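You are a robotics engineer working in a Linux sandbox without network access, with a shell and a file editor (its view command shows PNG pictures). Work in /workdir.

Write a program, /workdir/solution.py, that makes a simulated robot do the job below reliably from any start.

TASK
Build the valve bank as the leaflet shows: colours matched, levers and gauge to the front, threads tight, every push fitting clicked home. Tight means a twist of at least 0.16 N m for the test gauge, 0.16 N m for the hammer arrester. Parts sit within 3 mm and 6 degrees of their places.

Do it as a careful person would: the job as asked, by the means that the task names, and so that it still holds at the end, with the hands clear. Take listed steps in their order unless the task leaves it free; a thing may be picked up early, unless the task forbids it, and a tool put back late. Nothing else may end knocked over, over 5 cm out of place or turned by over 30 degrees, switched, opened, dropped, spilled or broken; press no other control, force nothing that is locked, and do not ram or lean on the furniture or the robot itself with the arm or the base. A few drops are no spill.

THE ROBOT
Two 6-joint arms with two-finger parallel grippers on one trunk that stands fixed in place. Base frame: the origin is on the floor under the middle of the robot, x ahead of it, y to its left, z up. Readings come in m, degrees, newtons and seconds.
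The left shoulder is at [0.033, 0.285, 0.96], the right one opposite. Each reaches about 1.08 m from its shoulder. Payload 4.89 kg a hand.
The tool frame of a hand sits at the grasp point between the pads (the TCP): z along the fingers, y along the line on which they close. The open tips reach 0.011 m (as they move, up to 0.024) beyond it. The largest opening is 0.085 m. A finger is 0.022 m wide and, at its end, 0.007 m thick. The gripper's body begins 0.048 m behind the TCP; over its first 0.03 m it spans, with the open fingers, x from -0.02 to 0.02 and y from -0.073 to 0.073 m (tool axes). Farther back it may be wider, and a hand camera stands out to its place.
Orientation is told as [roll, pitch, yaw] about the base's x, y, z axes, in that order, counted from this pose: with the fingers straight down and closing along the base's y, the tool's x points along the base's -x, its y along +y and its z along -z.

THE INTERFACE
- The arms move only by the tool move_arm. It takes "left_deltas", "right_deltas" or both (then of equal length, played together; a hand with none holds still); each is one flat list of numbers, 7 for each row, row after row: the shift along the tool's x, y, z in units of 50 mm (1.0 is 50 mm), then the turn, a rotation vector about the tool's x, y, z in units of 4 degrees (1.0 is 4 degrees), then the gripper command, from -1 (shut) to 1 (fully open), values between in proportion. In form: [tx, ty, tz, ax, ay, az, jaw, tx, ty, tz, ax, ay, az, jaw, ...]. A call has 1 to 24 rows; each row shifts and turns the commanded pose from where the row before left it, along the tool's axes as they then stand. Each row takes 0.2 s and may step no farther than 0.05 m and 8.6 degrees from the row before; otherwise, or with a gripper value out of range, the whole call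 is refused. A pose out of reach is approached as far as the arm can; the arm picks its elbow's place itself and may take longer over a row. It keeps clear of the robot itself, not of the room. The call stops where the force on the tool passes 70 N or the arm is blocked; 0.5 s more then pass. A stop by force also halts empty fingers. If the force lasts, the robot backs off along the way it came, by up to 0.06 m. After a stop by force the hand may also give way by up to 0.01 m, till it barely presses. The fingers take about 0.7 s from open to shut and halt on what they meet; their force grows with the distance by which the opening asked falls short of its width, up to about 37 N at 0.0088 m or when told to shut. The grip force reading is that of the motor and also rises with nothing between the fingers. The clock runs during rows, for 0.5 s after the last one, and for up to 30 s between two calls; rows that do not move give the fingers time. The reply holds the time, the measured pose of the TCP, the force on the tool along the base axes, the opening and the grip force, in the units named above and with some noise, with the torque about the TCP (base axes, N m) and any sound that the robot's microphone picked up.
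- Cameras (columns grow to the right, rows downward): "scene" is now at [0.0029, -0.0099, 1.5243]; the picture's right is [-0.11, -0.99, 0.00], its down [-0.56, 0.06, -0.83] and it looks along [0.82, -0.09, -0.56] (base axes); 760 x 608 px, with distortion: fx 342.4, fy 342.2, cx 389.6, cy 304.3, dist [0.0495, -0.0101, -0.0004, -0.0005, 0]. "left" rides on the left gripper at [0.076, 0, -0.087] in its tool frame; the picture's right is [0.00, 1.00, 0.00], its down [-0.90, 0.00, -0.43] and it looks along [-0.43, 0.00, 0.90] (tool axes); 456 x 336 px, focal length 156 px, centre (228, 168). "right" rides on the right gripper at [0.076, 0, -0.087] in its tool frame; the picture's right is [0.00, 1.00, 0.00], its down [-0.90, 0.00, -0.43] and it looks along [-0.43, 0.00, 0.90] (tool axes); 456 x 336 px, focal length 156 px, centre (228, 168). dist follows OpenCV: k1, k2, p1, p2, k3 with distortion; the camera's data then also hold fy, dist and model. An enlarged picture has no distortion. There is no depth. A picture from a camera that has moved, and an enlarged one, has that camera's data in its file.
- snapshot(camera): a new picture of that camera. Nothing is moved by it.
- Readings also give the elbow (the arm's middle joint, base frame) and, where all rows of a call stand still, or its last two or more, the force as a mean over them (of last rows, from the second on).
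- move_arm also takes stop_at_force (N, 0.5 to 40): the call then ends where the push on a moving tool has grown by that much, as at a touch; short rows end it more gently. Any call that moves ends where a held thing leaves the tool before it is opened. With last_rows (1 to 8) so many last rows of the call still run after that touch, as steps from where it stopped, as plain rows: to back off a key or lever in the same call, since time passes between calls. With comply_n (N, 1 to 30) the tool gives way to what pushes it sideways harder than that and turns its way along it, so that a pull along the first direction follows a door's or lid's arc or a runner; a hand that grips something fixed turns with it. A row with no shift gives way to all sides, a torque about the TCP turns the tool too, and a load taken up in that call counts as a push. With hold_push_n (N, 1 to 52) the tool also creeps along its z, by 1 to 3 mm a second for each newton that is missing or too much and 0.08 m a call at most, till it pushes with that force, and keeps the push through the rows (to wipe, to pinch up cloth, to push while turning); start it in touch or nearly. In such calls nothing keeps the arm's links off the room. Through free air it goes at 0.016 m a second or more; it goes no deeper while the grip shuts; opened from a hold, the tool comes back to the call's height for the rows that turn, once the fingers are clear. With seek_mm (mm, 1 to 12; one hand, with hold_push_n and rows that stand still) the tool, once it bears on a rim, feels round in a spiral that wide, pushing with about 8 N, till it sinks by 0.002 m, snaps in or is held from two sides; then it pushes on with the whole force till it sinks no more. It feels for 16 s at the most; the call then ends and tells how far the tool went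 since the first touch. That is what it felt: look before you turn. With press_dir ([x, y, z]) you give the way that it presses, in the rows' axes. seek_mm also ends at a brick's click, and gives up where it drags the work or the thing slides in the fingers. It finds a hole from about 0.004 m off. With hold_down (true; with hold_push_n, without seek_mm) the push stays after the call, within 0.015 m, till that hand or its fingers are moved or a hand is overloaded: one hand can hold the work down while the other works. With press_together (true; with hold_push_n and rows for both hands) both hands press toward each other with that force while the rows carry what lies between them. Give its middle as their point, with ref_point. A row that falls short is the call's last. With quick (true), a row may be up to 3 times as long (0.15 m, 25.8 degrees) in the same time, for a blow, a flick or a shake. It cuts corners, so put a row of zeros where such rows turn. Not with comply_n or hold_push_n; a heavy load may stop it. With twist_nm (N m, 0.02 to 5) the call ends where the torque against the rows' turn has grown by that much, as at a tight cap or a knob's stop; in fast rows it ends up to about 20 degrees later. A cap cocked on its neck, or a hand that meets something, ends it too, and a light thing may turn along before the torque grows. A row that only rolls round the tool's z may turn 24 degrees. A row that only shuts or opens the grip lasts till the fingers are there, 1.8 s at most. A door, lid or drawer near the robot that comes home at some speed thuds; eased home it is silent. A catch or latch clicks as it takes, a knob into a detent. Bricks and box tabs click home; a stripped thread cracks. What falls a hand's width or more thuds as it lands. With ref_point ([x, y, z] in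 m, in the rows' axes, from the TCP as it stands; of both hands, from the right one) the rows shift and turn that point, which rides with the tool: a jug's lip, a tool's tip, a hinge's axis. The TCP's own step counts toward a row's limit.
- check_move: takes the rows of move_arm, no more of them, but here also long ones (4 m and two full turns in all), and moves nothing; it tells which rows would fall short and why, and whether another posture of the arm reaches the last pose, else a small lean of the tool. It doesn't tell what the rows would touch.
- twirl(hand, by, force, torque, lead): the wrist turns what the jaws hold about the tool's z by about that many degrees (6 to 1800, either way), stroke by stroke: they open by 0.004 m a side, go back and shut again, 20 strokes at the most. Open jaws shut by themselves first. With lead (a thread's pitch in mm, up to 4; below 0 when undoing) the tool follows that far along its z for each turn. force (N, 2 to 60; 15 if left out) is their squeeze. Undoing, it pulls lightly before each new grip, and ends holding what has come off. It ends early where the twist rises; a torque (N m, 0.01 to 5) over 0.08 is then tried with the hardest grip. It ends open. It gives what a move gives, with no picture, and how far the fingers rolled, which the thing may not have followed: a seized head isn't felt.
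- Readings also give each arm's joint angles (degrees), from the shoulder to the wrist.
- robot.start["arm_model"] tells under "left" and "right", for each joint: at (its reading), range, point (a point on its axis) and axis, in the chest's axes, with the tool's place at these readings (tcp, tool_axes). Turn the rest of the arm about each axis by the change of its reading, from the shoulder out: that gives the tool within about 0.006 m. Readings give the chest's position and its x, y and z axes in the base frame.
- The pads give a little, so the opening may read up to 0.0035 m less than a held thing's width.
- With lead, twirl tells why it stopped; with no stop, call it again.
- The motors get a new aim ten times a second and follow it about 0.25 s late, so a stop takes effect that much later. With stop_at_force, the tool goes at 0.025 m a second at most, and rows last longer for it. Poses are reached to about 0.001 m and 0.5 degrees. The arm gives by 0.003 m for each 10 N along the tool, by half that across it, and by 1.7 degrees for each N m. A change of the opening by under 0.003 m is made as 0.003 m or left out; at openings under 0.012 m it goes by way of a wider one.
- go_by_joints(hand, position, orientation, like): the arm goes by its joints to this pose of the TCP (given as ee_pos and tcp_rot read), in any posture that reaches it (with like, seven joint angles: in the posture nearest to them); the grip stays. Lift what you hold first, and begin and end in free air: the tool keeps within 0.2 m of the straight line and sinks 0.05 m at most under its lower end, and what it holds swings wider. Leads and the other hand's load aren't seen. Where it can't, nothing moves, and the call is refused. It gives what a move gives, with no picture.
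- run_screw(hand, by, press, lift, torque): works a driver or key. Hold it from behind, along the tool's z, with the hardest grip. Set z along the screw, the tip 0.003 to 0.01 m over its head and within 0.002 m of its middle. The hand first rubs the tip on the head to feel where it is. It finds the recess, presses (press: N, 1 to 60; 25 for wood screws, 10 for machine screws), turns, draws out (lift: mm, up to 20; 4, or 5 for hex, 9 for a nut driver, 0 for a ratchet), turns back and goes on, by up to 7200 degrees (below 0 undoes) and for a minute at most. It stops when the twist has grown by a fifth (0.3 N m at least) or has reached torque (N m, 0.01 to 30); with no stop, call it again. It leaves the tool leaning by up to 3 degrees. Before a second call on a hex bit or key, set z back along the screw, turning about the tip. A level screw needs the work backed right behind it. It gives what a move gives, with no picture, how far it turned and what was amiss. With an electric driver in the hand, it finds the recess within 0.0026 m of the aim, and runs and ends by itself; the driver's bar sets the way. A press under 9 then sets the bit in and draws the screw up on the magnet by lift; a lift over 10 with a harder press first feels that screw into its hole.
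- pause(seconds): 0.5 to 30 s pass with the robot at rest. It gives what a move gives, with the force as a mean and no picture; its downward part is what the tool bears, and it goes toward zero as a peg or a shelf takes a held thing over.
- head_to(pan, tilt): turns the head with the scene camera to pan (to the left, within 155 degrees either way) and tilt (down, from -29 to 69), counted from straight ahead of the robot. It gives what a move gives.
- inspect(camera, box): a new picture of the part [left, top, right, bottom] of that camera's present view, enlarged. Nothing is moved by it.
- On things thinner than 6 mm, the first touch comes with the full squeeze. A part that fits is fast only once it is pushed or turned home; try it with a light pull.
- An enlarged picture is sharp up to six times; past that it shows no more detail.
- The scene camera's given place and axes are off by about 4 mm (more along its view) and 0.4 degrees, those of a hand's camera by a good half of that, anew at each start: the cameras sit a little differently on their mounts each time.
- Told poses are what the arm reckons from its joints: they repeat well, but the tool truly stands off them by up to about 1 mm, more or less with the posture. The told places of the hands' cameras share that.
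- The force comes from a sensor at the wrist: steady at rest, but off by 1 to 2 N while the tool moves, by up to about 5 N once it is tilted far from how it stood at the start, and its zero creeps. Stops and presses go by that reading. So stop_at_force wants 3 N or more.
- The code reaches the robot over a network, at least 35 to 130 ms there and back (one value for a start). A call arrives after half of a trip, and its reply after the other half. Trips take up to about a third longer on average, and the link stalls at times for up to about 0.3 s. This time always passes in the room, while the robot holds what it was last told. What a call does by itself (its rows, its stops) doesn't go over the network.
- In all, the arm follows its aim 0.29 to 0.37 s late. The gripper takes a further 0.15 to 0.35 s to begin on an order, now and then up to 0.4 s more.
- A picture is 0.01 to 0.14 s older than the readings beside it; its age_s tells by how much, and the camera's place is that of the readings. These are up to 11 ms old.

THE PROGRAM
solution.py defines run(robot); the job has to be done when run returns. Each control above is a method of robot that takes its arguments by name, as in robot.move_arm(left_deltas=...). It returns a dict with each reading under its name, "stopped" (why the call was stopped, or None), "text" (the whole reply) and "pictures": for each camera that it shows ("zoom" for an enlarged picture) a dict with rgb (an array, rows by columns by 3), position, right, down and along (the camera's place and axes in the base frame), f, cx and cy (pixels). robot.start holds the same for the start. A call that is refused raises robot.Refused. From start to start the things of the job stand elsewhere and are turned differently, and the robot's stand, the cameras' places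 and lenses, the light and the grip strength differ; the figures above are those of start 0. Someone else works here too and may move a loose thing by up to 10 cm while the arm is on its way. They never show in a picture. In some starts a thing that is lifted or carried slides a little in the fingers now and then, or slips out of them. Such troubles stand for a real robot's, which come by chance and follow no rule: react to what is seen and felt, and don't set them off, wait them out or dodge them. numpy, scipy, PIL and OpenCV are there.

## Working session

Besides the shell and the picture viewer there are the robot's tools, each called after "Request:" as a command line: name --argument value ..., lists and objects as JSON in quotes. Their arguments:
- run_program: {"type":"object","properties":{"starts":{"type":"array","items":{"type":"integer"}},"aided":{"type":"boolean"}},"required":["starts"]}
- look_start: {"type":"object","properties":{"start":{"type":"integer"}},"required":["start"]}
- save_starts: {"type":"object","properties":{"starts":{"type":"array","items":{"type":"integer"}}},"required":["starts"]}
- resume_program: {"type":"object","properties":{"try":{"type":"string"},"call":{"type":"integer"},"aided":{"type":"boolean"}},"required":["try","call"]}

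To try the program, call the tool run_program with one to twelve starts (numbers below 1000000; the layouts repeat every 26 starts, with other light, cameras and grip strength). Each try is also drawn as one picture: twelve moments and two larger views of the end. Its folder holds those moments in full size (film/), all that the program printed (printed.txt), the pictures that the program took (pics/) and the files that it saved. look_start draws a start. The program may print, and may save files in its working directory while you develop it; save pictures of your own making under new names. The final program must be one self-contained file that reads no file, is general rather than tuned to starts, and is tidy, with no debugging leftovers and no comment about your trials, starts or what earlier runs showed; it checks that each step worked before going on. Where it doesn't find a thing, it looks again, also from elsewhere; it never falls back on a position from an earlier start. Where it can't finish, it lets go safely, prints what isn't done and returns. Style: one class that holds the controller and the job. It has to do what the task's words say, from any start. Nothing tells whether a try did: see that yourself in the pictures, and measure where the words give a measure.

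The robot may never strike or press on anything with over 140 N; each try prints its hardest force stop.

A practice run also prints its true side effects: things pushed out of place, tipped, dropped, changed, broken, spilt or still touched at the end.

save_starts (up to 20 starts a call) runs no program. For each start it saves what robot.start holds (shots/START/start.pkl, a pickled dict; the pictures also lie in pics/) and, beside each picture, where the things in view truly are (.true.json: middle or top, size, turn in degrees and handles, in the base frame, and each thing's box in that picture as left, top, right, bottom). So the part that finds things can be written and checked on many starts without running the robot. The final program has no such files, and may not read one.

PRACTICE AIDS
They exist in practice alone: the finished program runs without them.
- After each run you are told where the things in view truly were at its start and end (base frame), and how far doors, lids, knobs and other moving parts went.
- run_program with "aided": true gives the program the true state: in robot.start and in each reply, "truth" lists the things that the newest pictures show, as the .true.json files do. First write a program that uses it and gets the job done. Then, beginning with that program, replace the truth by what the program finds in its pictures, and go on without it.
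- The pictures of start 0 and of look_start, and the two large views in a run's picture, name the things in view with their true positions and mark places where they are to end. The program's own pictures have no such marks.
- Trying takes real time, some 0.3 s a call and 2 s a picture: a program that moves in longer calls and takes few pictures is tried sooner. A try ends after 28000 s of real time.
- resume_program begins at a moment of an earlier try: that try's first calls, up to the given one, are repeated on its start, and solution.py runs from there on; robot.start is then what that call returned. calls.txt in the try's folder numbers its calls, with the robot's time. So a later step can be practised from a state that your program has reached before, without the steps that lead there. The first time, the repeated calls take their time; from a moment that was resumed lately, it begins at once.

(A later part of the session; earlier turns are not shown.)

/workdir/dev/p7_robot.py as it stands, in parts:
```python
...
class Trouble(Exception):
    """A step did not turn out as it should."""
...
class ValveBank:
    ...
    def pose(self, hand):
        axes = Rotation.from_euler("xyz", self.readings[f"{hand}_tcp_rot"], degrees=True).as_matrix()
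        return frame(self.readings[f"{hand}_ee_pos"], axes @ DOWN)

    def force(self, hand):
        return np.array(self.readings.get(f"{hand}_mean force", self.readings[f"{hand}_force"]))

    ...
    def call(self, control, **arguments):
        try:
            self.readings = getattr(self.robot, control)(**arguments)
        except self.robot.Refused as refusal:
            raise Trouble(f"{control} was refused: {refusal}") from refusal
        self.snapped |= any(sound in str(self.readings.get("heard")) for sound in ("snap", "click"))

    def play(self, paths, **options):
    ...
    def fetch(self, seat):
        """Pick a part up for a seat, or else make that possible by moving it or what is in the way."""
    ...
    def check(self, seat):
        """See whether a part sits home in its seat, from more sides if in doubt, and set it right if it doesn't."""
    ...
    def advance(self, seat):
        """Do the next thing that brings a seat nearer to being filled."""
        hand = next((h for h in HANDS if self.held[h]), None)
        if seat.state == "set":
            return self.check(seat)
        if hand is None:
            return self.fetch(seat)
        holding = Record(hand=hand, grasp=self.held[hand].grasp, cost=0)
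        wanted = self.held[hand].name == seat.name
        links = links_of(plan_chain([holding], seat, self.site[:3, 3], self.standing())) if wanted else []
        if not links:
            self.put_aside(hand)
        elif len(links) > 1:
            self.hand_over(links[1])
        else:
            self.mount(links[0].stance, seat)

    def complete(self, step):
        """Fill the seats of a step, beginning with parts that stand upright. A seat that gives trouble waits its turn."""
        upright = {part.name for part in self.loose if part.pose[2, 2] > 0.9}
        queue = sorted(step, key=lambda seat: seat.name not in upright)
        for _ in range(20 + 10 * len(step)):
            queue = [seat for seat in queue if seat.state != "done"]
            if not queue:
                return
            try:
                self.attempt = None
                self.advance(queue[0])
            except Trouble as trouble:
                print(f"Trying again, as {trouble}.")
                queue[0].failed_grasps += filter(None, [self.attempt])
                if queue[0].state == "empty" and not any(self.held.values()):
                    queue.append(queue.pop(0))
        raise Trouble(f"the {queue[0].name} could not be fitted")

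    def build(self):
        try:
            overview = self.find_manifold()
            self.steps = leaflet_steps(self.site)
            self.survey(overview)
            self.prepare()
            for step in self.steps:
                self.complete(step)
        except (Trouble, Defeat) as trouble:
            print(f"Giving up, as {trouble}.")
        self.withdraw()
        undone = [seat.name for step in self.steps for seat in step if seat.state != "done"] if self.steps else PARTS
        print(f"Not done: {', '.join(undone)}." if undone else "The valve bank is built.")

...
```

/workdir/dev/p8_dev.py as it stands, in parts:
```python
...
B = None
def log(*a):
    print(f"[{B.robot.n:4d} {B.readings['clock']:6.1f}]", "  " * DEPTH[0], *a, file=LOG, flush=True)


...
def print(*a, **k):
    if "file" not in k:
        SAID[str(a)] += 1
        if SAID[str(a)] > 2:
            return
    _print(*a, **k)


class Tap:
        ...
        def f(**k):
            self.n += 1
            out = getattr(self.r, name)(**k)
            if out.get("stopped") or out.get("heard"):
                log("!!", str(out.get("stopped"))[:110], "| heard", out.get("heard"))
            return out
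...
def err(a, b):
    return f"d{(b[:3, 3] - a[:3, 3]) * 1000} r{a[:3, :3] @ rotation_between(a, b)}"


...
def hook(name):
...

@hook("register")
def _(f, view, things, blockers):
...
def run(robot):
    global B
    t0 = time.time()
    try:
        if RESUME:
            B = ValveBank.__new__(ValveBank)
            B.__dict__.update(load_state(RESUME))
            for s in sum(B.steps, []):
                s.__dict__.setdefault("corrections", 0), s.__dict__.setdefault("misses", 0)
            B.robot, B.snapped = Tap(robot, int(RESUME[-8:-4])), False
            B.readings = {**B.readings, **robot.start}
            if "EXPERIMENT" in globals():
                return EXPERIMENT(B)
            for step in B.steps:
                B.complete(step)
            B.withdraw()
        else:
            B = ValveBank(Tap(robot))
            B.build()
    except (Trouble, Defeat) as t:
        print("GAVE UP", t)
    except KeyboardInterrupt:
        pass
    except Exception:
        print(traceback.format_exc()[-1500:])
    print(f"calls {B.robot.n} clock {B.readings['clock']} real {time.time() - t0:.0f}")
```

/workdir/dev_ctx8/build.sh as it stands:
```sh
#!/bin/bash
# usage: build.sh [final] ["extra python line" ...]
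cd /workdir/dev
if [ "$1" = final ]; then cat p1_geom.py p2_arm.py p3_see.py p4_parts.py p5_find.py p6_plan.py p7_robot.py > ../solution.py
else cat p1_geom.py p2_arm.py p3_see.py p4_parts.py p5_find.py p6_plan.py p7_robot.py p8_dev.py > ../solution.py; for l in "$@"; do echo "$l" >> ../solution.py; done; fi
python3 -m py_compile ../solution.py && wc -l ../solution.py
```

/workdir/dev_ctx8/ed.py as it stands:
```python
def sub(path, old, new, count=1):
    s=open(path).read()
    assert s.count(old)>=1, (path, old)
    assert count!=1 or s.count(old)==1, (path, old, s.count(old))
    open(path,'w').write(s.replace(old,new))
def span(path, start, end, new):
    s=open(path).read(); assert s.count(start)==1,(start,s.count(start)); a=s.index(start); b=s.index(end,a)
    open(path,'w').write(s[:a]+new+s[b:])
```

```bash
cd /workdir/runs/036_start179; grep -n "mount.*blue tube" log.txt; a=$(grep -n "mount.*blue tube" log.txt | head -1 | cut -d: -f1); sed -n "$a,$((a+28))p" log.txt | cut -c1-190; grep -n "TROUBLE\|press\|set_right" log.txt | cut -c1-150; grep -n "check [0-9]" log.txt | cut -c1-120
```

```text
445:[ 479  912.8]  mount <left w16 c0.1 lean8 roll7 op34> blue tube@[821, -30, 869]t0
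[ 479  912.8]  mount <left w16 c0.1 lean8 roll7 op34> blue tube@[821, -30, 869]t0
[ 483  920.6]    register [-0.91  0.29  0.71]
[ 483  920.6]    register [-0.21  0.08  0.18]
[ 483  920.6]    held 0.83 0.83 0.81 tool axes: d[-0.34  0.05  0.83] r[ 0.05  0.41 -0.01] w 0.0155
[ 484  922.8]    settled 1 d[-0.43  0.45 -0.28] r[-0.02  0.02  0.1 ]
[ 485  922.8]    !! stopped in row 6 (left hand): the force on the tool changed by as much as was asked; the commanded pose now li | heard None
[ 485  924.8]    push d[0.17 0.05 1.22] r[-0.02  0.02  0.1 ] F [ 0.  -0.2  1.2]
[ 485  924.8]    push_in left @[818.3, -29.8, 905.9] z[0.14, -0.04, -0.99] [0.6, -0.1, 0.9] 45
[ 486  925.7]        d[0.17 0.05 1.12] r[-0.02  0.02  0.1 ] F [-0.5 -0.1  3.8] M [0.06, 0.08, -0.01] w 0.0155
[ 487  926.5]        d[ 0.27 -0.05  1.02] r[-0.07 -0.17  0.1 ] F [-0.7 -0.1  8.7] M [0.11, 0.12, -0.01] w 0.0155
[ 488  927.4]        d[ 0.47 -0.25  1.02] r[-0.07 -0.17  0.1 ] F [-0.9  0.2 12.2] M [0.1, 0.13, -0.02] w 0.0155
[ 489  928.3]        d[ 0.57 -0.35  0.92] r[-0.07 -0.17  0.1 ] F [-1.8  0.6 15. ] M [0.13, 0.19, -0.01] w 0.0155
[ 490  928.3]      !! None | heard snap
[ 490  929.1]        d[0.17 0.15 0.02] r[-0.1  -0.27  0.1 ] F [-1.9  0.7 18.5] M [0.08, 0.25, -0.02] w 0.0155
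[ 491  930.0]        d[0.27 0.25 0.12] r[-0.19 -0.24 -0.01] F [ 0.5 -1.8  5.5] M [-0.02, 0.14, -0.03] w 0.0155
[ 493  933.0]  check blue tube@[821, -30, 869]t0
[ 495  933.0]    register [-1.07  0.56  0.69]
[ 495  933.0]    register [-0.18  0.09  0.19]
[ 495  933.0]    REFIT d[ 0.32 -0.12 -0.08] r[ 0.   -0.2  -6.57]
[ 495  933.0]    check 2 0.83 d[ 1.33 -0.08  0.25] r[-0.03 -0.73  0.  ]
[ 495  933.0]  fetch green tube@[820, -90, 869]t0
[ 495  933.0]    find_missing green tube
[ 495  933.0]    examine [0.747, 0.38, 0.791]
[ 499  943.2]      found (0s of 1) [green tube@[746, 380, 791]t0 tr1.20]
[ 499  943.2]    plan (0s) [<left w16 c0.4>]
[ 499  943.2]    pick <left w16 c0.2 lean16 roll4 op34> green tube@[746, 380, 791]t0 tr1.20
[ 501  946.7]      pre 0.94 d[ 1.02  0.8  -0.18] r[ 0.16 -0.07  0.09]
[ 502  947.9]      settled 1 d[0.18 0.18 0.08] r[-0.28  0.35 -0.26]
[ 504  951.5]      shut 0.0155
331:[ 350  670.5]      TROUBLE the blue valve slipped out of the fingers
348:[ 373  710.2]    TROUBLE the blue valve slipped out of the fingers
571:[ 593 1111.0]    TROUBLE the cover landed on the rim of its seat
598:[ 614 1142.6]      TROUBLE the cover is no longer where it was
645:[ 659 1232.2]    TROUBLE the cover landed on the rim of its seat
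653:[ 665 1238.8]    TROUBLE the cover landed on the rim of its seat
661:[ 671 1245.3]    TROUBLE the cover landed on the rim of its seat
740:[ 739 1358.4]    set_right stop@[821, -30, 903]t0 @[822.1, -29.1, 890.7] z[0.02, 0.01, 1.0]
85:[  98  210.4]    check 2 0.82 d[ 0.06  0.09 -0.3 ] r[ 0.18 -0.44 -1.1 ]
202:[ 221  421.6]    check 2 0.79 d[-0.06  0.04 -0.13] r[ 0.05 -0.3   0.  ]
239:[ 255  474.6]    check 2 0.79 d[-0.36  0.04  0.1 ] r[-0.08  0.12 -0.27]
275:[ 287  528.2]    check 2 0.78 d[-0.12 -0.01  0.08] r[-0.53 -0.41 -0.02]
319:[ 338  637.4]    check 2 0.77 d[ 0.26 -0.08  0.41] r[-0.31 -0.92  0.61]
402:[ 442  853.1]    check 2 0.83 d[-0.12  0.07  0.23] r[ 0.06  0.37 -0.48]
433:[ 469  893.1]    check 2 0.82 d[ 0.89 -0.24  0.81] r[ 0.01 -0.43  0.  ]
464:[ 495  933.0]    check 2 0.83 d[ 1.33 -0.08  0.25] r[-0.03 -0.73  0.  ]
495:[ 524  977.4]    check 2 0.86 d[-0.43  0.04  0.75] r[-0.49 -0.56  0.  ]
525:[ 551 1020.4]    check 2 0.85 d[0.24 0.04 0.49] r[ 0.13 -0.22 -0.  ]
552:[ 576 1073.7]    check 2 0.82 d[0.23 0.09 0.65] r[-0.28  0.63 -0.  ]
591:[ 608 1127.5]    check 2 0.81 d[-0.98 -1.02  1.28] r[0.21 0.66 0.  ]
624:[ 639 1195.2]    check 2 0.83 d[-0.63 -0.08  0.43] r[-0.72 -0.31  0.  ]
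677:[ 683 1259.5]    check 2 0.83 d[0.59 0.2  0.43] r[-0.46  0.15 -0.  ]
707:[ 709 1304.3]    check 2 0.75 d[ 0.07  0.13 -0.33] r[ 0.05  0.42 -0.  ]
736:[ 735 1348.5]    check 2 0.74 d[1.09 0.91 1.86] r[-0.49  1.06 -0.01]
739:[ 739 1358.4]    check 4 0.74 d[1.56 1.07 1.18] r[-0.55  1.38 -0.01]
750:[ 750 1374.0]    check 2 0.75 d[0.79 0.25 1.63] r[-0.39  0.96 -0.  ]
782:[ 780 1421.9]    check 2 0.82 d[-0.33 -0.    0.34] r[-0.07  0.03 -0.  ]
810:[ 804 1461.7]    check 2 0.82 d[-0.34 -0.15  0.18] r[ 0.06  0.21 -0.  ]
```

View /workdir/runs/036_start179/film.png

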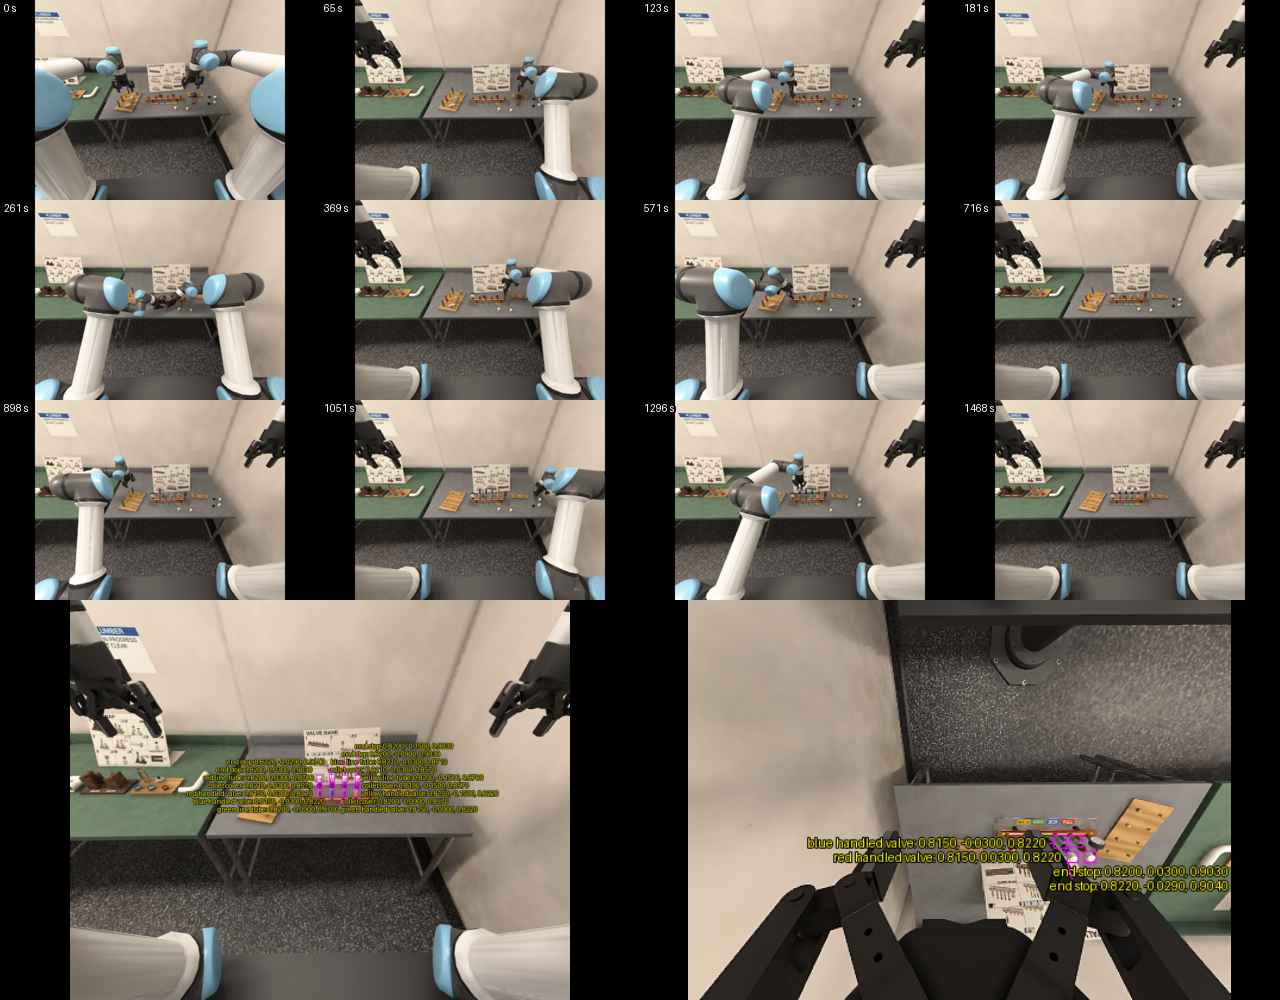

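```bash
cd /workdir/runs/036_start179; sed -n '562,592p;636,678p' log.txt | grep -v register | cut -c1-170
```

```text
[ 585 1096.3]      took d[ 0.   -0.1   0.55] r[ 0.03 -0.08  0.12] w 0.0248 g 45.0 F [-1.06 -1.06  0.25]
[ 586 1098.0]  plan (0s) [<right w25 c1.1>]
[ 586 1098.0]  mount <right w25 c0.1 lean8 roll-28 op43> cover@[821, -30, 857]t0
[ 590 1106.5]    held 0.82 0.82 0.81 tool axes: d[-0.37  0.62  0.82] r[-0.7   0.26  0.1 ] w 0.0248
[ 591 1108.7]    settled 1 d[ 0.64 -0.11 -0.28] r[-0.28  0.05 -0.12]
[ 592 1108.7]    !! stopped in row 3 (right hand): the force on the tool changed by as much as was asked; the commanded pose now l | heard None
[ 593 1109.9]    !! None | heard pop
[ 593 1111.0]    TROUBLE the cover landed on the rim of its seat
[ 593 1111.0]  plan (0s) [<right w25 c1.0>]
[ 593 1111.0]  mount <right w25 c0.1 lean8 roll-27 op43> cover@[821, -30, 857]t0
[ 596 1112.9]    held 0.72 0.74 0.73 tool axes: d[-0.58 -0.37  0.59] r[ 1.46 -3.98 -0.1 ] w 0.0248
[ 596 1112.9]  plan (0s) [<right w25 c0.8>]
[ 596 1112.9]  mount <right w25 c0.1 lean4 roll-27 op43> cover@[821, -30, 857]t0
[ 599 1115.8]    held 0.78 0.78 0.76 tool axes: d[-0.32 -0.12 -0.52] r[ 0.51 -0.34 -0.04] w 0.0248
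[ 600 1118.0]    settled 1 d[ 0.11 -0.44  0.54] r[-0.05  0.11  0.25]
[ 601 1121.9]    push d[ 0.51 -0.54  0.24] r[-0.12  0.04  0.24] F [-0.2  0.   3.2]
[ 601 1121.9]    push_in right @[818.3, -32.2, 879.7] z[0.03, 0.06, -1.0] [-0.8, -0.5, 0.1] 8
[ 602 1122.8]        d[ 0.21 -0.54  0.14] r[-0.05 -0.17  0.23] F [ 0.6 -0.1  7.6] M [0.02, -0.16, 0.0] w 0.0248
[ 603 1123.7]        d[ 0.31 -0.54  0.14] r[-0.05 -0.03  0.24] F [-2.3 -0.5 12.7] M [-0.03, -0.07, -0.03] w 0.0248
[ 604 1124.5]        d[ 0.41 -0.54  0.14] r[-0.12  0.04  0.24] F [-1.   0.   3.9] M [0.02, -0.19, -0.02] w 0.0248
[ 606 1127.5]  check cover@[821, -30, 857]t0
[ 608 1127.5]    check 2 0.81 d[-0.98 -1.02  1.28] r[0.21 0.66 0.  ]
[ 608 1127.5]  fetch cover@[820, -90, 857]t0
[ 652 1221.3]      shut 0.0248
[ 652 1221.3]      took d[-0.36 -0.32  0.28] r[ 0.02  0.09 -0.18] w 0.0248 g 45.0 F [-0.95 -0.37  0.95]
[ 653 1223.0]  plan (0s) [<right w25 c1.1>]
[ 653 1223.0]  mount <right w25 c0.1 lean8 roll-32 op43> cover@[820, -90, 857]t0
[ 656 1227.7]    held 0.90 0.90 0.89 tool axes: d[-0.47  0.7   0.31] r[ 0.13 -0.13 -0.02] w 0.0248
[ 657 1230.1]    settled 1 d[-0.19  0.13 -0.24] r[ 0.17 -0.05  0.03]
[ 658 1230.1]    !! stopped in row 3 (right hand): the force on the tool changed by as much as was asked; the commanded pose now l | heard None
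[ 659 1232.2]    TROUBLE the cover landed on the rim of its seat
[ 659 1232.2]  plan (0s) [<right w25 c1.1>]
[ 659 1232.2]  mount <right w25 c0.1 lean8 roll-32 op43> cover@[820, -90, 857]t0
[ 662 1234.2]    held 0.83 0.83 0.83 tool axes: d[0.08 0.16 0.11] r[-0.12  0.03  0.02] w 0.0248
[ 663 1236.6]    settled 1 d[ 0.06 -0.12  0.14] r[ 0.17 -0.02  0.02]
[ 664 1236.6]    !! stopped in row 3 (right hand): the force on the tool changed by as much as was asked; the commanded pose now l | heard None
[ 665 1238.8]    TROUBLE the cover landed on the rim of its seat
[ 665 1238.8]  plan (0s) [<right w25 c1.1>]
[ 665 1238.8]  mount <right w25 c0.1 lean8 roll-32 op43> cover@[820, -90, 857]t0
[ 668 1240.8]    held 0.86 0.86 0.86 tool axes: d[-0.42 -0.16 -0.07] r[-0.29  0.03  0.04] w 0.0248
[ 669 1243.1]    settled 1 d[ 0.45  0.57 -0.02] r[-0.07  0.22 -0.02]
[ 670 1243.1]    !! stopped in row 3 (right hand): the force on the tool changed by as much as was asked; the commanded pose now l | heard None
[ 671 1245.3]    TROUBLE the cover landed on the rim of its seat
[ 671 1245.3]  plan (0s) [<right w25 c1.1>]
[ 671 1245.3]  mount <right w25 c0.1 lean8 roll-32 op43> cover@[820, -90, 857]t0
[ 674 1247.2]    held 0.87 0.87 0.86 tool axes: d[0.3  0.22 0.07] r[ 0.32 -0.18 -0.04] w 0.0248
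[ 675 1249.8]    settled 1 d[-0.16 -0.43 -0.39] r[-0.17 -0.13 -0.02]
[ 676 1249.8]    !! stopped in row 16 (right hand): the force on the tool changed by as much as was asked; the commanded pose now  | heard None
[ 676 1253.8]    push d[-0.16  0.07  0.31] r[ 0.18  0.21 -0.05] F [0.  0.7 0.6]
[ 676 1253.8]    push_in right @[818.0, -91.6, 878.0] z[0.1, 0.09, -0.99] [-1.0, -0.8, 1.0] 8
[ 677 1254.6]        d[-0.16  0.07  0.31] r[0.11 0.14 0.03] F [0.1 0.6 3.6] M [-0.04, -0.09, -0.01] w 0.0248
[ 678 1255.5]        d[-0.16 -0.03  0.21] r[0.04 0.07 0.02] F [-1.3  0.2  8.5] M [-0.12, -0.14, -0.02] w 0.0248
[ 679 1256.4]        d[-0.06 -0.13  0.21] r[ 0.11  0.14 -0.07] F [-0.6  0.7  3.6] M [-0.07, -0.18, -0.01] w 0.0248
[ 681 1259.5]  check cover@[820, -90, 857]t0
[ 683 1259.5]    check 2 0.83 d[0.59 0.2  0.43] r[-0.46  0.15 -0.  ]
[ 683 1259.5]  fetch stop@[821, 30, 903]t0
```

```bash
cd /workdir/runs/036_start179; sed -n '718,750p' log.txt | cut -c1-170; cd ..; for r in 036_*; do echo $r $(grep calibrate $r/log.txt | tail -1 | cut -c25-120); done
```

```text
[ 720 1330.2]  plan (0s) [<right w25 c0.3>]
[ 720 1330.2]  mount <right w25 c0.1 lean0 roll3 op43> stop@[821, -30, 903]t0
[ 724 1337.0]    register [ 0.85 -0.57  0.21]
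[ 724 1337.0]    register [ 0.33  0.1  -0.34]
[ 724 1337.0]    held 0.86 0.86 0.85 tool axes: d[-0.2   0.38  0.61] r[0.32 0.38 0.  ] w 0.0248
[ 725 1339.6]    settled 1 d[0.16 0.06 0.03] r[-0.33  0.09  0.2 ]
[ 726 1339.6]    !! stopped in row 6 (right hand): the force on the tool changed by as much as was asked; the commanded pose now l | heard None
[ 726 1341.6]    push d[ 0.26 -0.14  3.23] r[0.18 0.12 0.21] F [-0.2  0.4  1.2]
[ 726 1341.6]    push_in right @[819.4, -30.3, 920.0] z[0.0, 0.01, -1.0] [-0.5, -0.5, 0.4] 45
[ 727 1342.5]        d[ 0.16 -0.14  3.03] r[0.11 0.   0.2 ] F [-0.6  0.2  3.8] M [0.0, -0.09, 0.0] w 0.0248
[ 728 1343.3]        d[0.56 0.06 2.83] r[ 0.14 -0.1   0.2 ] F [-1.1  0.1  8.7] M [-0.01, -0.12, -0.01] w 0.0248
[ 729 1344.2]        d[0.26 0.56 2.53] r[ 0.28 -0.26  0.21] F [-0.4  0.2 11.3] M [-0.01, -0.1, 0.0] w 0.0248
[ 730 1344.2]      !! None | heard snap
[ 730 1345.1]        d[0.46 0.46 1.33] r[ 0.16 -0.19  0.1 ] F [-0.8 -0.4 14.1] M [-0.06, -0.06, -0.01] w 0.0248
[ 731 1345.9]        d[-0.14  0.46  1.53] r[ 0.14 -0.1   0.2 ] F [ 0.4 -0.3  3.9] M [-0.01, -0.11, -0.01] w 0.0248
[ 733 1348.5]  check stop@[821, -30, 903]t0
[ 735 1348.5]    register [ 0.57 -0.81  0.01]
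[ 735 1348.5]    register [ 0.41  0.03 -0.45]
[ 735 1348.5]    check 2 0.74 d[1.09 0.91 1.86] r[-0.49  1.06 -0.01]
[ 739 1358.4]    register [ 0.65 -0.48  0.03]
[ 739 1358.4]    register [ 0.9  -0.79  0.48]
[ 739 1358.4]    check 4 0.74 d[1.56 1.07 1.18] r[-0.55  1.38 -0.01]
[ 739 1358.4]    set_right stop@[821, -30, 903]t0 @[822.1, -29.1, 890.7] z[0.02, 0.01, 1.0]
[ 742 1364.4]      register [ 0.46 -0.98 -0.4 ]
[ 742 1364.4]      register [ 0.44  0.02 -0.47]
[ 742 1364.4]      pre 0.74 d[ 0.01 -0.   -0.05] r[-0.01  0.03  0.63]
[ 743 1366.4]      settled 1 d[-0.2  -0.44 -0.1 ] r[ 0.01  0.02 -0.16]
[ 745 1370.6]      shut 0.0248
[ 745 1370.6]      took d[-0.3  -0.3   0.17] r[ 0.01  0.02 -0.16] w 0.0248 g 44.9 F [-0.89  0.1   0.67]
[ 748 1374.0]  check stop@[821, -30, 903]t0
[ 750 1374.0]    register [ 0.67 -0.73 -0.24]
[ 750 1374.0]    register [ 0.49  0.   -0.44]
[ 750 1374.0]    check 2 0.75 d[0.79 0.25 1.63] r[-0.39  0.96 -0.  ]
036_start162 [820.41 -59.93 740.06] [0.87 0.85 0.86 0.86 0.85 0.87 0.77]
036_start169 [820.39 40.45 740.04] [0.78 0.76 0.84 0.84 0.89 0.85 0.74]
036_start170 [ 819.94 -110.08 739.96] [0.86 0.8 0.84 0.81 0.87 0.87 0.74]
036_start171 [820.22 39.83 739.96] [0.84 0.86 0.82 0.84 0.86 0.86 0.75]
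036_start172 [819.22 -10.3 739.97] [0.78 0.78 0.82 0.81 0.87 0.85 0.76]
036_start173 [820.14 -59.46 739.97] [0.77 0.82 0.81 0.78 0.82 0.81 0.74]
036_start174 [819.65 -9.65 740.05] [0.77 0.8 0.74 0.8 0.66 0.77 0.78]
036_start175 [819.81 -10.56 740.05] [0.72 0.77 0.75 0.79 0.85 0.83 0.72]
036_start176 [819.33 -10.03 740.05] [0.8 0.83 0.83 0.87 0.9 0.84 0.72]
036_start177 [820.24 -10.13 739.95] [0.76 0.75 0.79 0.71 0.79 0.72 0.77]
036_start178 [820.12 89.81 740.04] [0.81 0.87 0.8 0.85 0.89 0.86 0.77]
036_start179 [820.39 -60.29 740.01] [0.8 0.7 0.79 0.79 0.82 0.81 0.75]
```

```bash
cd /workdir/runs; grep -h -o "heard .*" */log.txt | sort | uniq -c; grep -l "heard.*pop" */log.txt; for f in $(grep -l "heard.*pop" */log.txt); do echo == $f; grep -B7 -A3 "heard.*pop" $f | cut -c1-170; done | head -120
```

```text
   1068 heard None
      1 heard pop
    616 heard snap
     18 heard thud
      1 heard thud, thud
      1 heard thud, thud, thud, thud
036_start179/log.txt
== 036_start179/log.txt
[ 586 1098.0]  plan (0s) [<right w25 c1.1>]
[ 586 1098.0]  mount <right w25 c0.1 lean8 roll-28 op43> cover@[821, -30, 857]t0
[ 590 1106.5]    register [ 1.06 -0.7  -0.24]
[ 590 1106.5]    register [0.08 0.05 0.01]
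[ 590 1106.5]    held 0.82 0.82 0.81 tool axes: d[-0.37  0.62  0.82] r[-0.7   0.26  0.1 ] w 0.0248
[ 591 1108.7]    settled 1 d[ 0.64 -0.11 -0.28] r[-0.28  0.05 -0.12]
[ 592 1108.7]    !! stopped in row 3 (right hand): the force on the tool changed by as much as was asked; the commanded pose now l | heard None
[ 593 1109.9]    !! None | heard pop
[ 593 1111.0]    TROUBLE the cover landed on the rim of its seat
[ 593 1111.0]  plan (0s) [<right w25 c1.0>]
[ 593 1111.0]  mount <right w25 c0.1 lean8 roll-27 op43> cover@[821, -30, 857]t0
```

```bash
cd /workdir/dev; cat > /tmp/e.py <<'E'
import sys; sys.path.insert(0,'/workdir/dev')
from ed import *
P='p7_robot.py'
sub(P,'''        self.snapped |= any(sound in str(self.readings.get("heard")) for sound in ("snap", "click"))
''','''        heard = str(self.readings.get("heard"))
        self.snapped |= "snap" in heard or "click" in heard
        if "pop" in heard:
            self.doubt_fittings()

    def doubt_fittings(self):
        """A push fitting has come undone, so each stack has to be pressed home again from its top."""
        for stack in zip(*self.steps[2:]):
            for top in [seat for seat in stack if seat.clicks and seat.state != "empty"][-1:]:
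                top.state, top.fast = "set", False
''')
span(P,'''        if seat.state == "set":
            return self.check(seat)''','''        holding =''','''        if hand is None:
            return self.check(seat) if seat.state == "set" else self.fetch(seat)
''')
sub(P,'wanted = self.held[hand].name == seat.name','wanted = self.held[hand].name == seat.name and seat.state == "empty"')
span(P,'    def complete(self, step):','    def build(self):','''    def complete(self, step, earlier):
        """Fill the seats of a step, beginning with parts that stand upright. A seat that gives trouble
        waits its turn, and an earlier seat that has come undone goes first."""
        upright = {part.name for part in self.loose if part.pose[2, 2] > 0.9}
        queue = sorted(step, key=lambda seat: seat.name not in upright)
        for _ in range(30 + 10 * len(step)):
            seat = next((seat for seat in earlier + queue if seat.state != "done"), None)
            if seat is None:
                return
            try:
                self.attempt = None
                self.advance(seat)
            except Trouble as trouble:
                print(f"Trying again, as {trouble}.")
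                seat.failed_grasps += filter(None, [self.attempt])
                if seat.state == "empty" and not any(self.held.values()):
                    queue.sort(key=lambda waiting: waiting is seat)
        raise Trouble(f"the {seat.name} could not be fitted")

''')
sub(P,'''            for step in self.steps:
                self.complete(step)
        except''','''            for count, step in enumerate(self.steps):
                self.complete(step, sum(self.steps[:count], []))
        except''')
sub('p8_dev.py','''            for step in B.steps:
                B.complete(step)''','''            for count, step in enumerate(B.steps):
                B.complete(step, sum(B.steps[:count], []))''')
sub('p8_dev.py','''@hook("register")''','''@hook("glide")
def _(f, self, hand, goal, pace=0.02, **k):
    rest = self.force(hand)
    out = f(self, hand, goal, pace, **k)
    if out and pace == 0.004:
        log("touch", err(goal, self.pose(hand)), "F", self.force(hand) - rest)
    return out


@hook("register")''')
E
python3 /tmp/e.py; ./build.sh 'RESUME="/workdir/runs/036_start179/st/0586.pkl"' 'ONLY="stop"'
```

```text
2223 ../solution.py
```

Request:
resume_program --try "036_start179" --call 586

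```text
start 179: the program ran to its end; ended at 1678 s after 317 calls; force stops 0; side effects: none; picture: runs/037_start179/film.png
truly, at the start (base frame, m): collet cover middle [0.895, -0.158, 0.747], turned -180.0 degrees; collet cover middle [0.849, -0.539, 0.747], turned 51.0 degrees; collet cover middle [0.748, -0.497, 0.747], turned -145.0 degrees; collet cover middle [0.896, -0.013, 0.747], turned -143.0 degrees; red handled valve middle [0.848, 0.279, 0.767], turned -102.0 degrees; red line tube middle [0.813, 0.364, 0.791], turned -103.0 degrees; end stop middle [0.698, -0.151, 0.753], turned -129.0 degrees; blue handled valve middle [0.748, 0.304, 0.766], turned 21.0 degrees; blue line tube middle [0.949, 0.332, 0.791], turned -103.0 degrees; end stop middle [0.832, -0.588, 0.753], turned -102.0 degrees; green handled valve middle [0.921, 0.236, 0.782], turned -103.0 degrees; green line tube middle [0.745, 0.381, 0.791], turned -103.0 degrees; end stop middle [0.684, -0.263, 0.753], turned 83.0 degrees; yellow handled valve middle [0.785, 0.268, 0.782], turned -103.0 degrees; yellow line tube middle [0.881, 0.348, 0.791], turned -103.0 degrees; end stop middle [0.754, -0.55, 0.753], turned 33.0 degrees
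truly, at the end (base frame, m): collet cover middle [0.819, -0.09, 0.857], turned -154.0 degrees; collet cover middle [0.82, 0.03, 0.857], turned 74.0 degrees; collet cover middle [0.82, -0.15, 0.857], turned 31.0 degrees; collet cover middle [0.82, -0.03, 0.857], turned -94.0 degrees; red handled valve middle [0.815, 0.03, 0.822], turned -90.0 degrees; red line tube middle [0.819, 0.03, 0.869], turned -119.0 degrees; end stop middle [0.698, -0.151, 0.753], turned -129.0 degrees; blue handled valve middle [0.815, -0.03, 0.822], turned -90.0 degrees; blue line tube middle [0.82, -0.03, 0.87], turned -33.0 degrees; green handled valve middle [0.814, -0.09, 0.822], turned -90.0 degrees; green line tube middle [0.819, -0.09, 0.87], turned -145.0 degrees; end stop middle [0.684, -0.263, 0.753], turned 83.0 degrees; yellow handled valve middle [0.815, -0.15, 0.822], turned -90.0 degrees; yellow line tube middle [0.82, -0.15, 0.87], turned -135.0 degrees; test gauge middle [0.82, 0.102, 0.822], turned -91.0 degrees; hammer arrester middle [0.82, -0.222, 0.834], turned 72.0 degrees
Trying again, as the cover landed on the rim of its seat.
Trying again, as the blue tube is not on its seat.
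Trying again, as the fingers did not shut properly on the blue tube.
Trying again, as the fingers did not shut properly on the blue tube.
Trying again, as the cover is no longer where it was.
calls 903 clock 1677.7 real 701
```

```bash
cd /workdir/runs/037_start179; grep -v "register\|settled\|plan (\|find_missing$" log.txt | cut -c1-165 | head -130; ls dbg | head -40 | tr '\n' ' '
```

```text
[ 586 1098.0]  mount <right w25 c0.1 lean8 roll-28 op43> cover@[821, -30, 857]t0
[ 590 1106.7]    held 0.84 0.84 0.83 tool axes: d[-0.54  0.77  0.78] r[-0.46  0.24  0.06] w 0.0248
[ 592 1109.1]    !! stopped in row 3 (right hand): the force on the tool changed by as much as was asked; the commanded pose now l | heard None
[ 592 1110.4]    touch d[ 0.72 -0.14 57.25] r[-0.09 -0.06  0.02] F [-0.1 -0.4  0.8]
[ 593 1110.4]    !! None | heard pop
[ 593 1111.6]    TROUBLE the cover landed on the rim of its seat
[ 593 1111.6]  put_aside right
[ 595 1116.8]    !! stopped in row 2 (right hand): the force on the tool changed by as much as was asked; the commanded pose now l | heard None
[ 597 1120.8]  check red tube@[821, 30, 869]t0
[ 599 1120.8]    check 2 0.86 d[0.11 0.08 0.52] r[0.21 0.19 0.  ]
[ 599 1120.8]    press red tube@[821, 30, 869]t0
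[ 603 1132.8]      !! stopped in row 6 (left hand): the force on the tool changed by as much as was asked; the commanded pose now li | heard None
[ 603 1134.7]      touch d[0.54 0.38 5.  ] r[-0.26  0.08 -0.2 ] F [-0.2 -0.1  0.8]
[ 603 1134.7]      push d[0.54 0.38 1.  ] r[-0.26  0.08 -0.2 ] F [-0.2 -0.1  0.8]
[ 603 1134.7]      push_in left @[820.9, 29.8, 930.8] z[0.0, -0.0, -1.0] [0.6, -0.3, 1.0] 55
[ 604 1135.5]          d[0.44 0.38 1.  ] r[-0.19 -0.04 -0.2 ] F [-0.5 -0.1  3.5] M [0.05, 0.04, 0.0] w 0.0
[ 605 1136.4]          d[0.54 0.28 0.9 ] r[-0.21 -0.14 -0.2 ] F [-0.7  0.2  8.6] M [0.05, 0.1, 0.0] w 0.0
[ 606 1137.3]          d[0.54 0.18 0.9 ] r[-0.21 -0.14 -0.2 ] F [-1.3  0.5 12.4] M [0.05, 0.09, 0.0] w 0.0
[ 607 1138.2]          d[0.54 0.18 0.9 ] r[-0.24 -0.24 -0.2 ] F [-1.7  0.6 15.8] M [0.09, 0.13, 0.0] w 0.0
[ 608 1139.0]          d[0.24 0.08 0.9 ] r[-0.29 -0.43 -0.2 ] F [-0.7  1.  20.1] M [0.06, 0.13, 0.0] w 0.0
[ 609 1139.9]          d[0.44 0.08 0.8 ] r[-0.27 -0.33 -0.2 ] F [-2.4  1.3 24.1] M [0.11, 0.19, -0.01] w 0.0
[ 610 1140.8]          d[ 0.24 -0.02  0.8 ] r[-0.32 -0.52 -0.2 ] F [-1.7  1.5 27.1] M [0.09, 0.17, 0.0] w 0.0
[ 611 1141.6]          d[0.44 0.38 0.5 ] r[-0.47 -0.69 -0.2 ] F [-1.2  0.1 31.1] M [0.06, 0.19, 0.0] w 0.0
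[ 612 1142.5]          d[ 0.64 -0.12  0.5 ] r[-0.47 -0.69 -0.2 ] F [-1.4  0.8 35.2] M [0.11, 0.24, 0.0] w 0.0
[ 613 1143.4]          d[0.04 0.18 0.5 ] r[-0.52 -0.88 -0.2 ] F [-0.9  0.1 38.3] M [0.1, 0.17, 0.0] w 0.0
[ 614 1144.3]          d[0.24 0.38 0.5 ] r[-0.52 -0.88 -0.2 ] F [-1.7  0.  43.8] M [0.13, 0.25, 0.02] w 0.0
[ 615 1145.1]          d[-0.16 -0.12  0.5 ] r[-0.45 -1.01 -0.2 ] F [-1.3  1.2 47.6] M [0.1, 0.24, 0.0] w 0.0
[ 616 1146.0]          d[-0.16  0.18  0.4 ] r[-0.58 -1.08 -0.2 ] F [-1.2  0.5 50.3] M [0.09, 0.22, -0.01] w 0.0
[ 617 1146.9]          d[-0.26  0.18  0.3 ] r[-0.6  -1.17 -0.2 ] F [-1.8  0.5 55.4] M [0.11, 0.26, 0.0] w 0.0
[ 618 1147.9]          d[-0.76  0.48  0.7 ] r[-0.36 -0.31 -0.2 ] F [ 0.3  0.2 11.7] M [0.06, 0.08, -0.01] w 0.0
[ 619 1148.8]      shut 0.0
[ 621 1152.0]  check red tube@[821, 30, 869]t0
[ 623 1152.0]    check 2 0.83 d[ 0.04 -0.02  0.82] r[-0.21 -1.01  0.  ]
[ 623 1152.0]  check blue tube@[821, -30, 869]t0
[ 625 1152.0]    check 2 0.16 NONE
[ 630 1169.6]    check 4 0.17 NONE
[ 630 1169.6]    TROUBLE the blue tube is not on its seat
[ 630 1169.6]  fetch blue tube@[821, -30, 869]t0
[ 630 1169.6]    find_missing blue tube
[ 637 1178.5]      found (0s of 1) [blue tube@[669, -71, 748]t90 tr1.05]
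[ 637 1178.5]      examine [0.669, -0.071, 0.748]
[ 641 1189.7]        found (2s of 2) [blue tube@[668, -70, 751]t95 tr1.27]
[ 641 1189.7]    examine [0.668, -0.07, 0.751]
[ 645 1197.5]      found (2s of 2) [blue tube@[668, -70, 751]t85 tr1.29]
[ 645 1197.5]    pick <right w16 c0.1 lean7 roll12 op34> blue tube@[668, -70, 751]t85 tr1.29
[ 647 1204.2]      pre 0.78 d[ 0.14  0.4  -0.08] r[-0.02  0.26  0.07]
[ 650 1208.7]      shut 0.0245
[ 652 1211.2]      TROUBLE the fingers did not shut properly on the blue tube
[ 652 1211.2]  fetch blue tube@[821, -30, 869]t0
[ 652 1211.2]    find_missing blue tube
[ 652 1211.2]    examine [0.669, -0.07, 0.751]
[ 656 1219.0]      found (2s of 2) [blue tube@[668, -70, 751]t85 tr1.24]
[ 656 1219.0]    pick <right w16 c0.1 lean6 roll12 op34> blue tube@[668, -70, 751]t85 tr1.24
[ 658 1225.1]      pre 0.78 d[ 0.06 -0.04 -0.17] r[-0.02  0.19  0.04]
[ 661 1229.7]      shut 0.0245
[ 663 1232.2]      TROUBLE the fingers did not shut properly on the blue tube
[ 663 1232.2]  fetch blue tube@[821, -30, 869]t0
[ 663 1232.2]    find_missing blue tube
[ 663 1232.2]    examine [0.668, -0.07, 0.751]
[ 667 1239.9]      found (2s of 2) [blue tube@[668, -70, 752]t95 tr1.26]
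[ 667 1239.9]    pick <right w16 c0.1 lean6 roll14 op34> blue tube@[668, -70, 752]t95 tr1.26
[ 669 1246.6]      pre 0.75 d[-0.22  0.27 -0.41] r[-0.03  0.28  0.  ]
[ 672 1251.4]      shut 0.0245
[ 674 1254.0]      TROUBLE the fingers did not shut properly on the blue tube
[ 674 1254.0]  fetch blue tube@[821, -30, 869]t0
[ 674 1254.0]    find_missing blue tube
[ 674 1254.0]    examine [0.668, -0.07, 0.751]
[ 678 1261.5]      found (2s of 2) [blue tube@[668, -70, 751]t85 tr1.27]
[ 678 1261.5]    pick <right w16 c0.1 lean7 roll11 op34> blue tube@[668, -70, 751]t85 tr1.27
[ 680 1268.4]      pre 0.75 d[-0.22  0.34 -0.04] r[-0.04  0.36  0.12]
[ 683 1273.0]      shut 0.0245
[ 685 1275.5]      TROUBLE the fingers did not shut properly on the blue tube
[ 685 1275.5]  fetch blue tube@[821, -30, 869]t0
[ 685 1275.5]    find_missing blue tube
[ 685 1275.5]    examine [0.668, -0.07, 0.751]
[ 689 1283.1]      found (2s of 2) [blue tube@[668, -70, 751]t85 tr1.26]
[ 689 1283.1]    pick <left w16 c0.4 lean7 roll-143 op34> blue tube@[668, -70, 751]t85 tr1.26
[ 693 1298.1]      pre 0.71 d[ 2.16 -0.62 -0.21] r[ 0.01 -0.04 -0.04]
[ 696 1302.8]      shut 0.0245
[ 698 1305.4]      TROUBLE the fingers did not shut properly on the blue tube
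[ 698 1305.4]  fetch blue tube@[821, -30, 869]t0
[ 698 1305.4]    find_missing blue tube
[ 698 1305.4]    examine [0.67, -0.07, 0.751]
[ 704 1321.9]      found (2s of 2) [blue tube@[668, -70, 751]t85 tr1.27]
[ 704 1321.9]    pick <left w16 c0.4 lean6 roll-147 op34> blue tube@[668, -70, 751]t85 tr1.27
[ 708 1336.8]      pre 0.72 d[ 2.09 -0.57 -0.22] r[ 0.   -0.02 -0.08]
[ 711 1341.3]      shut 0.0245
[ 713 1343.7]      TROUBLE the fingers did not shut properly on the blue tube
[ 713 1343.7]  fetch blue tube@[821, -30, 869]t0
[ 713 1343.7]    find_missing blue tube
[ 713 1343.7]    examine [0.67, -0.071, 0.751]
[ 719 1360.5]      found (2s of 2) [blue tube@[668, -71, 751]t85 tr1.25]
[ 719 1360.5]    pick <right w16 c0.1 lean6 roll15 op34> blue tube@[668, -71, 751]t85 tr1.25
[ 721 1370.4]      pre 0.76 d[-0.17  0.2   0.06] r[-0.04  0.42  0.12]
[ 724 1374.9]      shut 0.0158
[ 724 1374.9]      took d[-0.19 -0.29 -0.21] r[0.09 0.1  0.25] w 0.0158 g 44.2 F [-0.86 -0.62  0.61]
[ 725 1376.6]  hand_over <left w16 c9.1>
[ 729 1386.2]    held 0.46 0.46 0.48 tool axes: d[ 0.28  0.38 -2.  ] r[-0.    1.21  0.32] w 0.0158
[ 732 1391.4]    shut 0.0158
[ 732 1391.4]    took d[0.48 0.64 1.3 ] r[0.02 0.   0.18] w 0.0158 g 44.6 F [-1.89  0.36  2.98]
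[ 734 1394.3]  mount <left w16 c0.1 lean8 roll7 op34> blue tube@[821, -30, 869]t0
[ 738 1404.0]    held 0.83 0.87 0.87 tool axes: d[-2.23 -0.43  3.18] r[ 0.06 -0.71 -0.01] w 0.0158
[ 738 1404.0]  mount <left w16 c0.1 lean7 roll7 op34> blue tube@[821, -30, 869]t0
[ 741 1406.9]    held 0.89 0.89 0.88 tool axes: d[0.11 0.47 0.34] r[-0.04  0.14  0.01] w 0.0158
[ 743 1409.3]    !! stopped in row 6 (left hand): the force on the tool changed by as much as was asked; the commanded pose now li | heard None
[ 743 1411.4]    touch d[-0.06  0.06  3.18] r[ 0.19 -0.11  0.03] F [-0.8 -0.4  0.5]
[ 743 1411.4]    push d[-0.06  0.06  1.18] r[ 0.19 -0.11  0.03] F [-0.8 -0.4  0.5]
[ 743 1411.4]    push_in left @[817.4, -29.5, 908.6] z[0.12, -0.03, -0.99] [0.8, -0.4, 1.0] 45
[ 744 1412.3]        d[-0.06 -0.04  1.08] r[ 0.19 -0.11  0.03] F [-1.2 -0.1  3.1] M [0.1, -0.02, 0.0] w 0.0158
[ 745 1413.1]        d[-0.06 -0.04  0.98] r[ 0.17 -0.2   0.03] F [-1.4  0.   8.7] M [0.13, 0.01, 0.0] w 0.0158
[ 746 1414.0]        d[-0.46 -0.14  0.98] r[ 0.18 -0.52  0.05] F [-0.4  0.3 11.5] M [0.1, -0.04, -0.01] w 0.0158
[ 747 1414.9]        d[-0.16 -0.34  0.88] r[ 0.21 -0.42  0.05] F [-1.6  0.5 15.1] M [0.11, 0.03, -0.01] w 0.0158
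[ 748 1414.9]      !! None | heard snap
[ 748 1415.8]        d[-0.56 -0.14 -0.02] r[-0.01 -0.47  0.02] F [-2.1 -0.1 17.9] M [0.07, 0.03, 0.0] w 0.0158
[ 749 1416.6]        d[-0.26 -0.34 -0.02] r[ 0.14 -0.3   0.03] F [-0.9 -0.1  5.7] M [0.02, -0.07, 0.0] w 0.0158
[ 751 1419.6]  check blue tube@[821, -30, 869]t0
[ 753 1419.6]    check 2 0.82 d[-1.35  0.16 -0.09] r[0.35 0.82 0.  ]
[ 753 1419.6]  check green tube@[820, -90, 869]t0
[ 755 1419.6]    REFIT d[-0.09  0.06  0.07] r[ 0.13 -0.06 -7.95]
[ 755 1419.6]    check 2 0.86 d[0.2  0.14 0.42] r[-0.4  -0.76  0.  ]
[ 755 1419.6]    press green tube@[820, -90, 869]t0
[ 761 1435.7]      !! stopped in row 6 (right hand): the force on the tool changed by as much as was asked; the commanded pose now l | heard None
[ 761 1437.7]      touch d[0.07 0.78 4.33] r[-0.28  0.02  0.  ] F [0.1 0.3 0. ]
[ 761 1437.7]      push d[0.07 0.78 0.33] r[-0.28  0.02  0.  ] F [0.1 0.3 0. ]
[ 761 1437.7]      push_in right @[820.2, -90.2, 930.9] z[0.0, -0.0, -1.0] [-0.9, -0.2, 0.9] 55
[ 762 1438.6]          d[0.17 0.78 0.23] r[-0.26 -0.08  0.  ] F [-0.3 -0.2  2.8] M [0.04, -0.16, -0.01] w 0.0
[ 763 1439.4]          d[0.57 0.88 0.13] r[-0.23 -0.17  0.  ] F [-0.9 -0.2  8.2] M [-0.01, -0.14, -0.01] w 0.0
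[ 764 1440.3]          d[0.37 0.88 0.13] r[-0.18 -0.37  0.  ] F [ 0.3 -0.7 11.5] M [0.05, -0.16, -0.01] w 0.0
[ 765 1441.3]          d[0.57 0.48 0.13] r[-0.18 -0.37  0.  ] F [-1.1  0.  15.7] M [-0.05, -0.06, -0.01] w 0.0
[ 766 1442.2]          d[ 0.67  0.68 -0.07] r[-0.25 -0.49  0.  ] F [-0.2 -0.6 21. ] M [-0.03, -0.09, -0.01] w 0.0
0590_held.jpg 0590_held.pkl 0599_check.jpg 0599_check.pkl 0623_check.jpg 0623_check.pkl 0625_check.jpg 0625_check.pkl 0630_check.jpg 0630_check.pkl 0637_find.jpg 0637_find.pkl 0641_find.jpg 0641_find.pkl 0645_find.jpg 0645_find.pkl 0647_pre.jpg 0647_pre.pkl 0656_find.jpg 0656_find.pkl 0658_pre.jpg 0658_pre.pkl 0667_find.jpg 0667_find.pkl 0669_pre.jpg 0669_pre.pkl 0678_find.jpg 0678_find.pkl 0680_pre.jpg 0680_pre.pkl 0689_find.jpg 0689_find.pkl 0693_pre.jpg 0693_pre.pkl 0704_find.jpg 0704_find.pkl 0708_pre.jpg 0708_pre.pkl 0719_find.jpg 0719_find.pkl 
```

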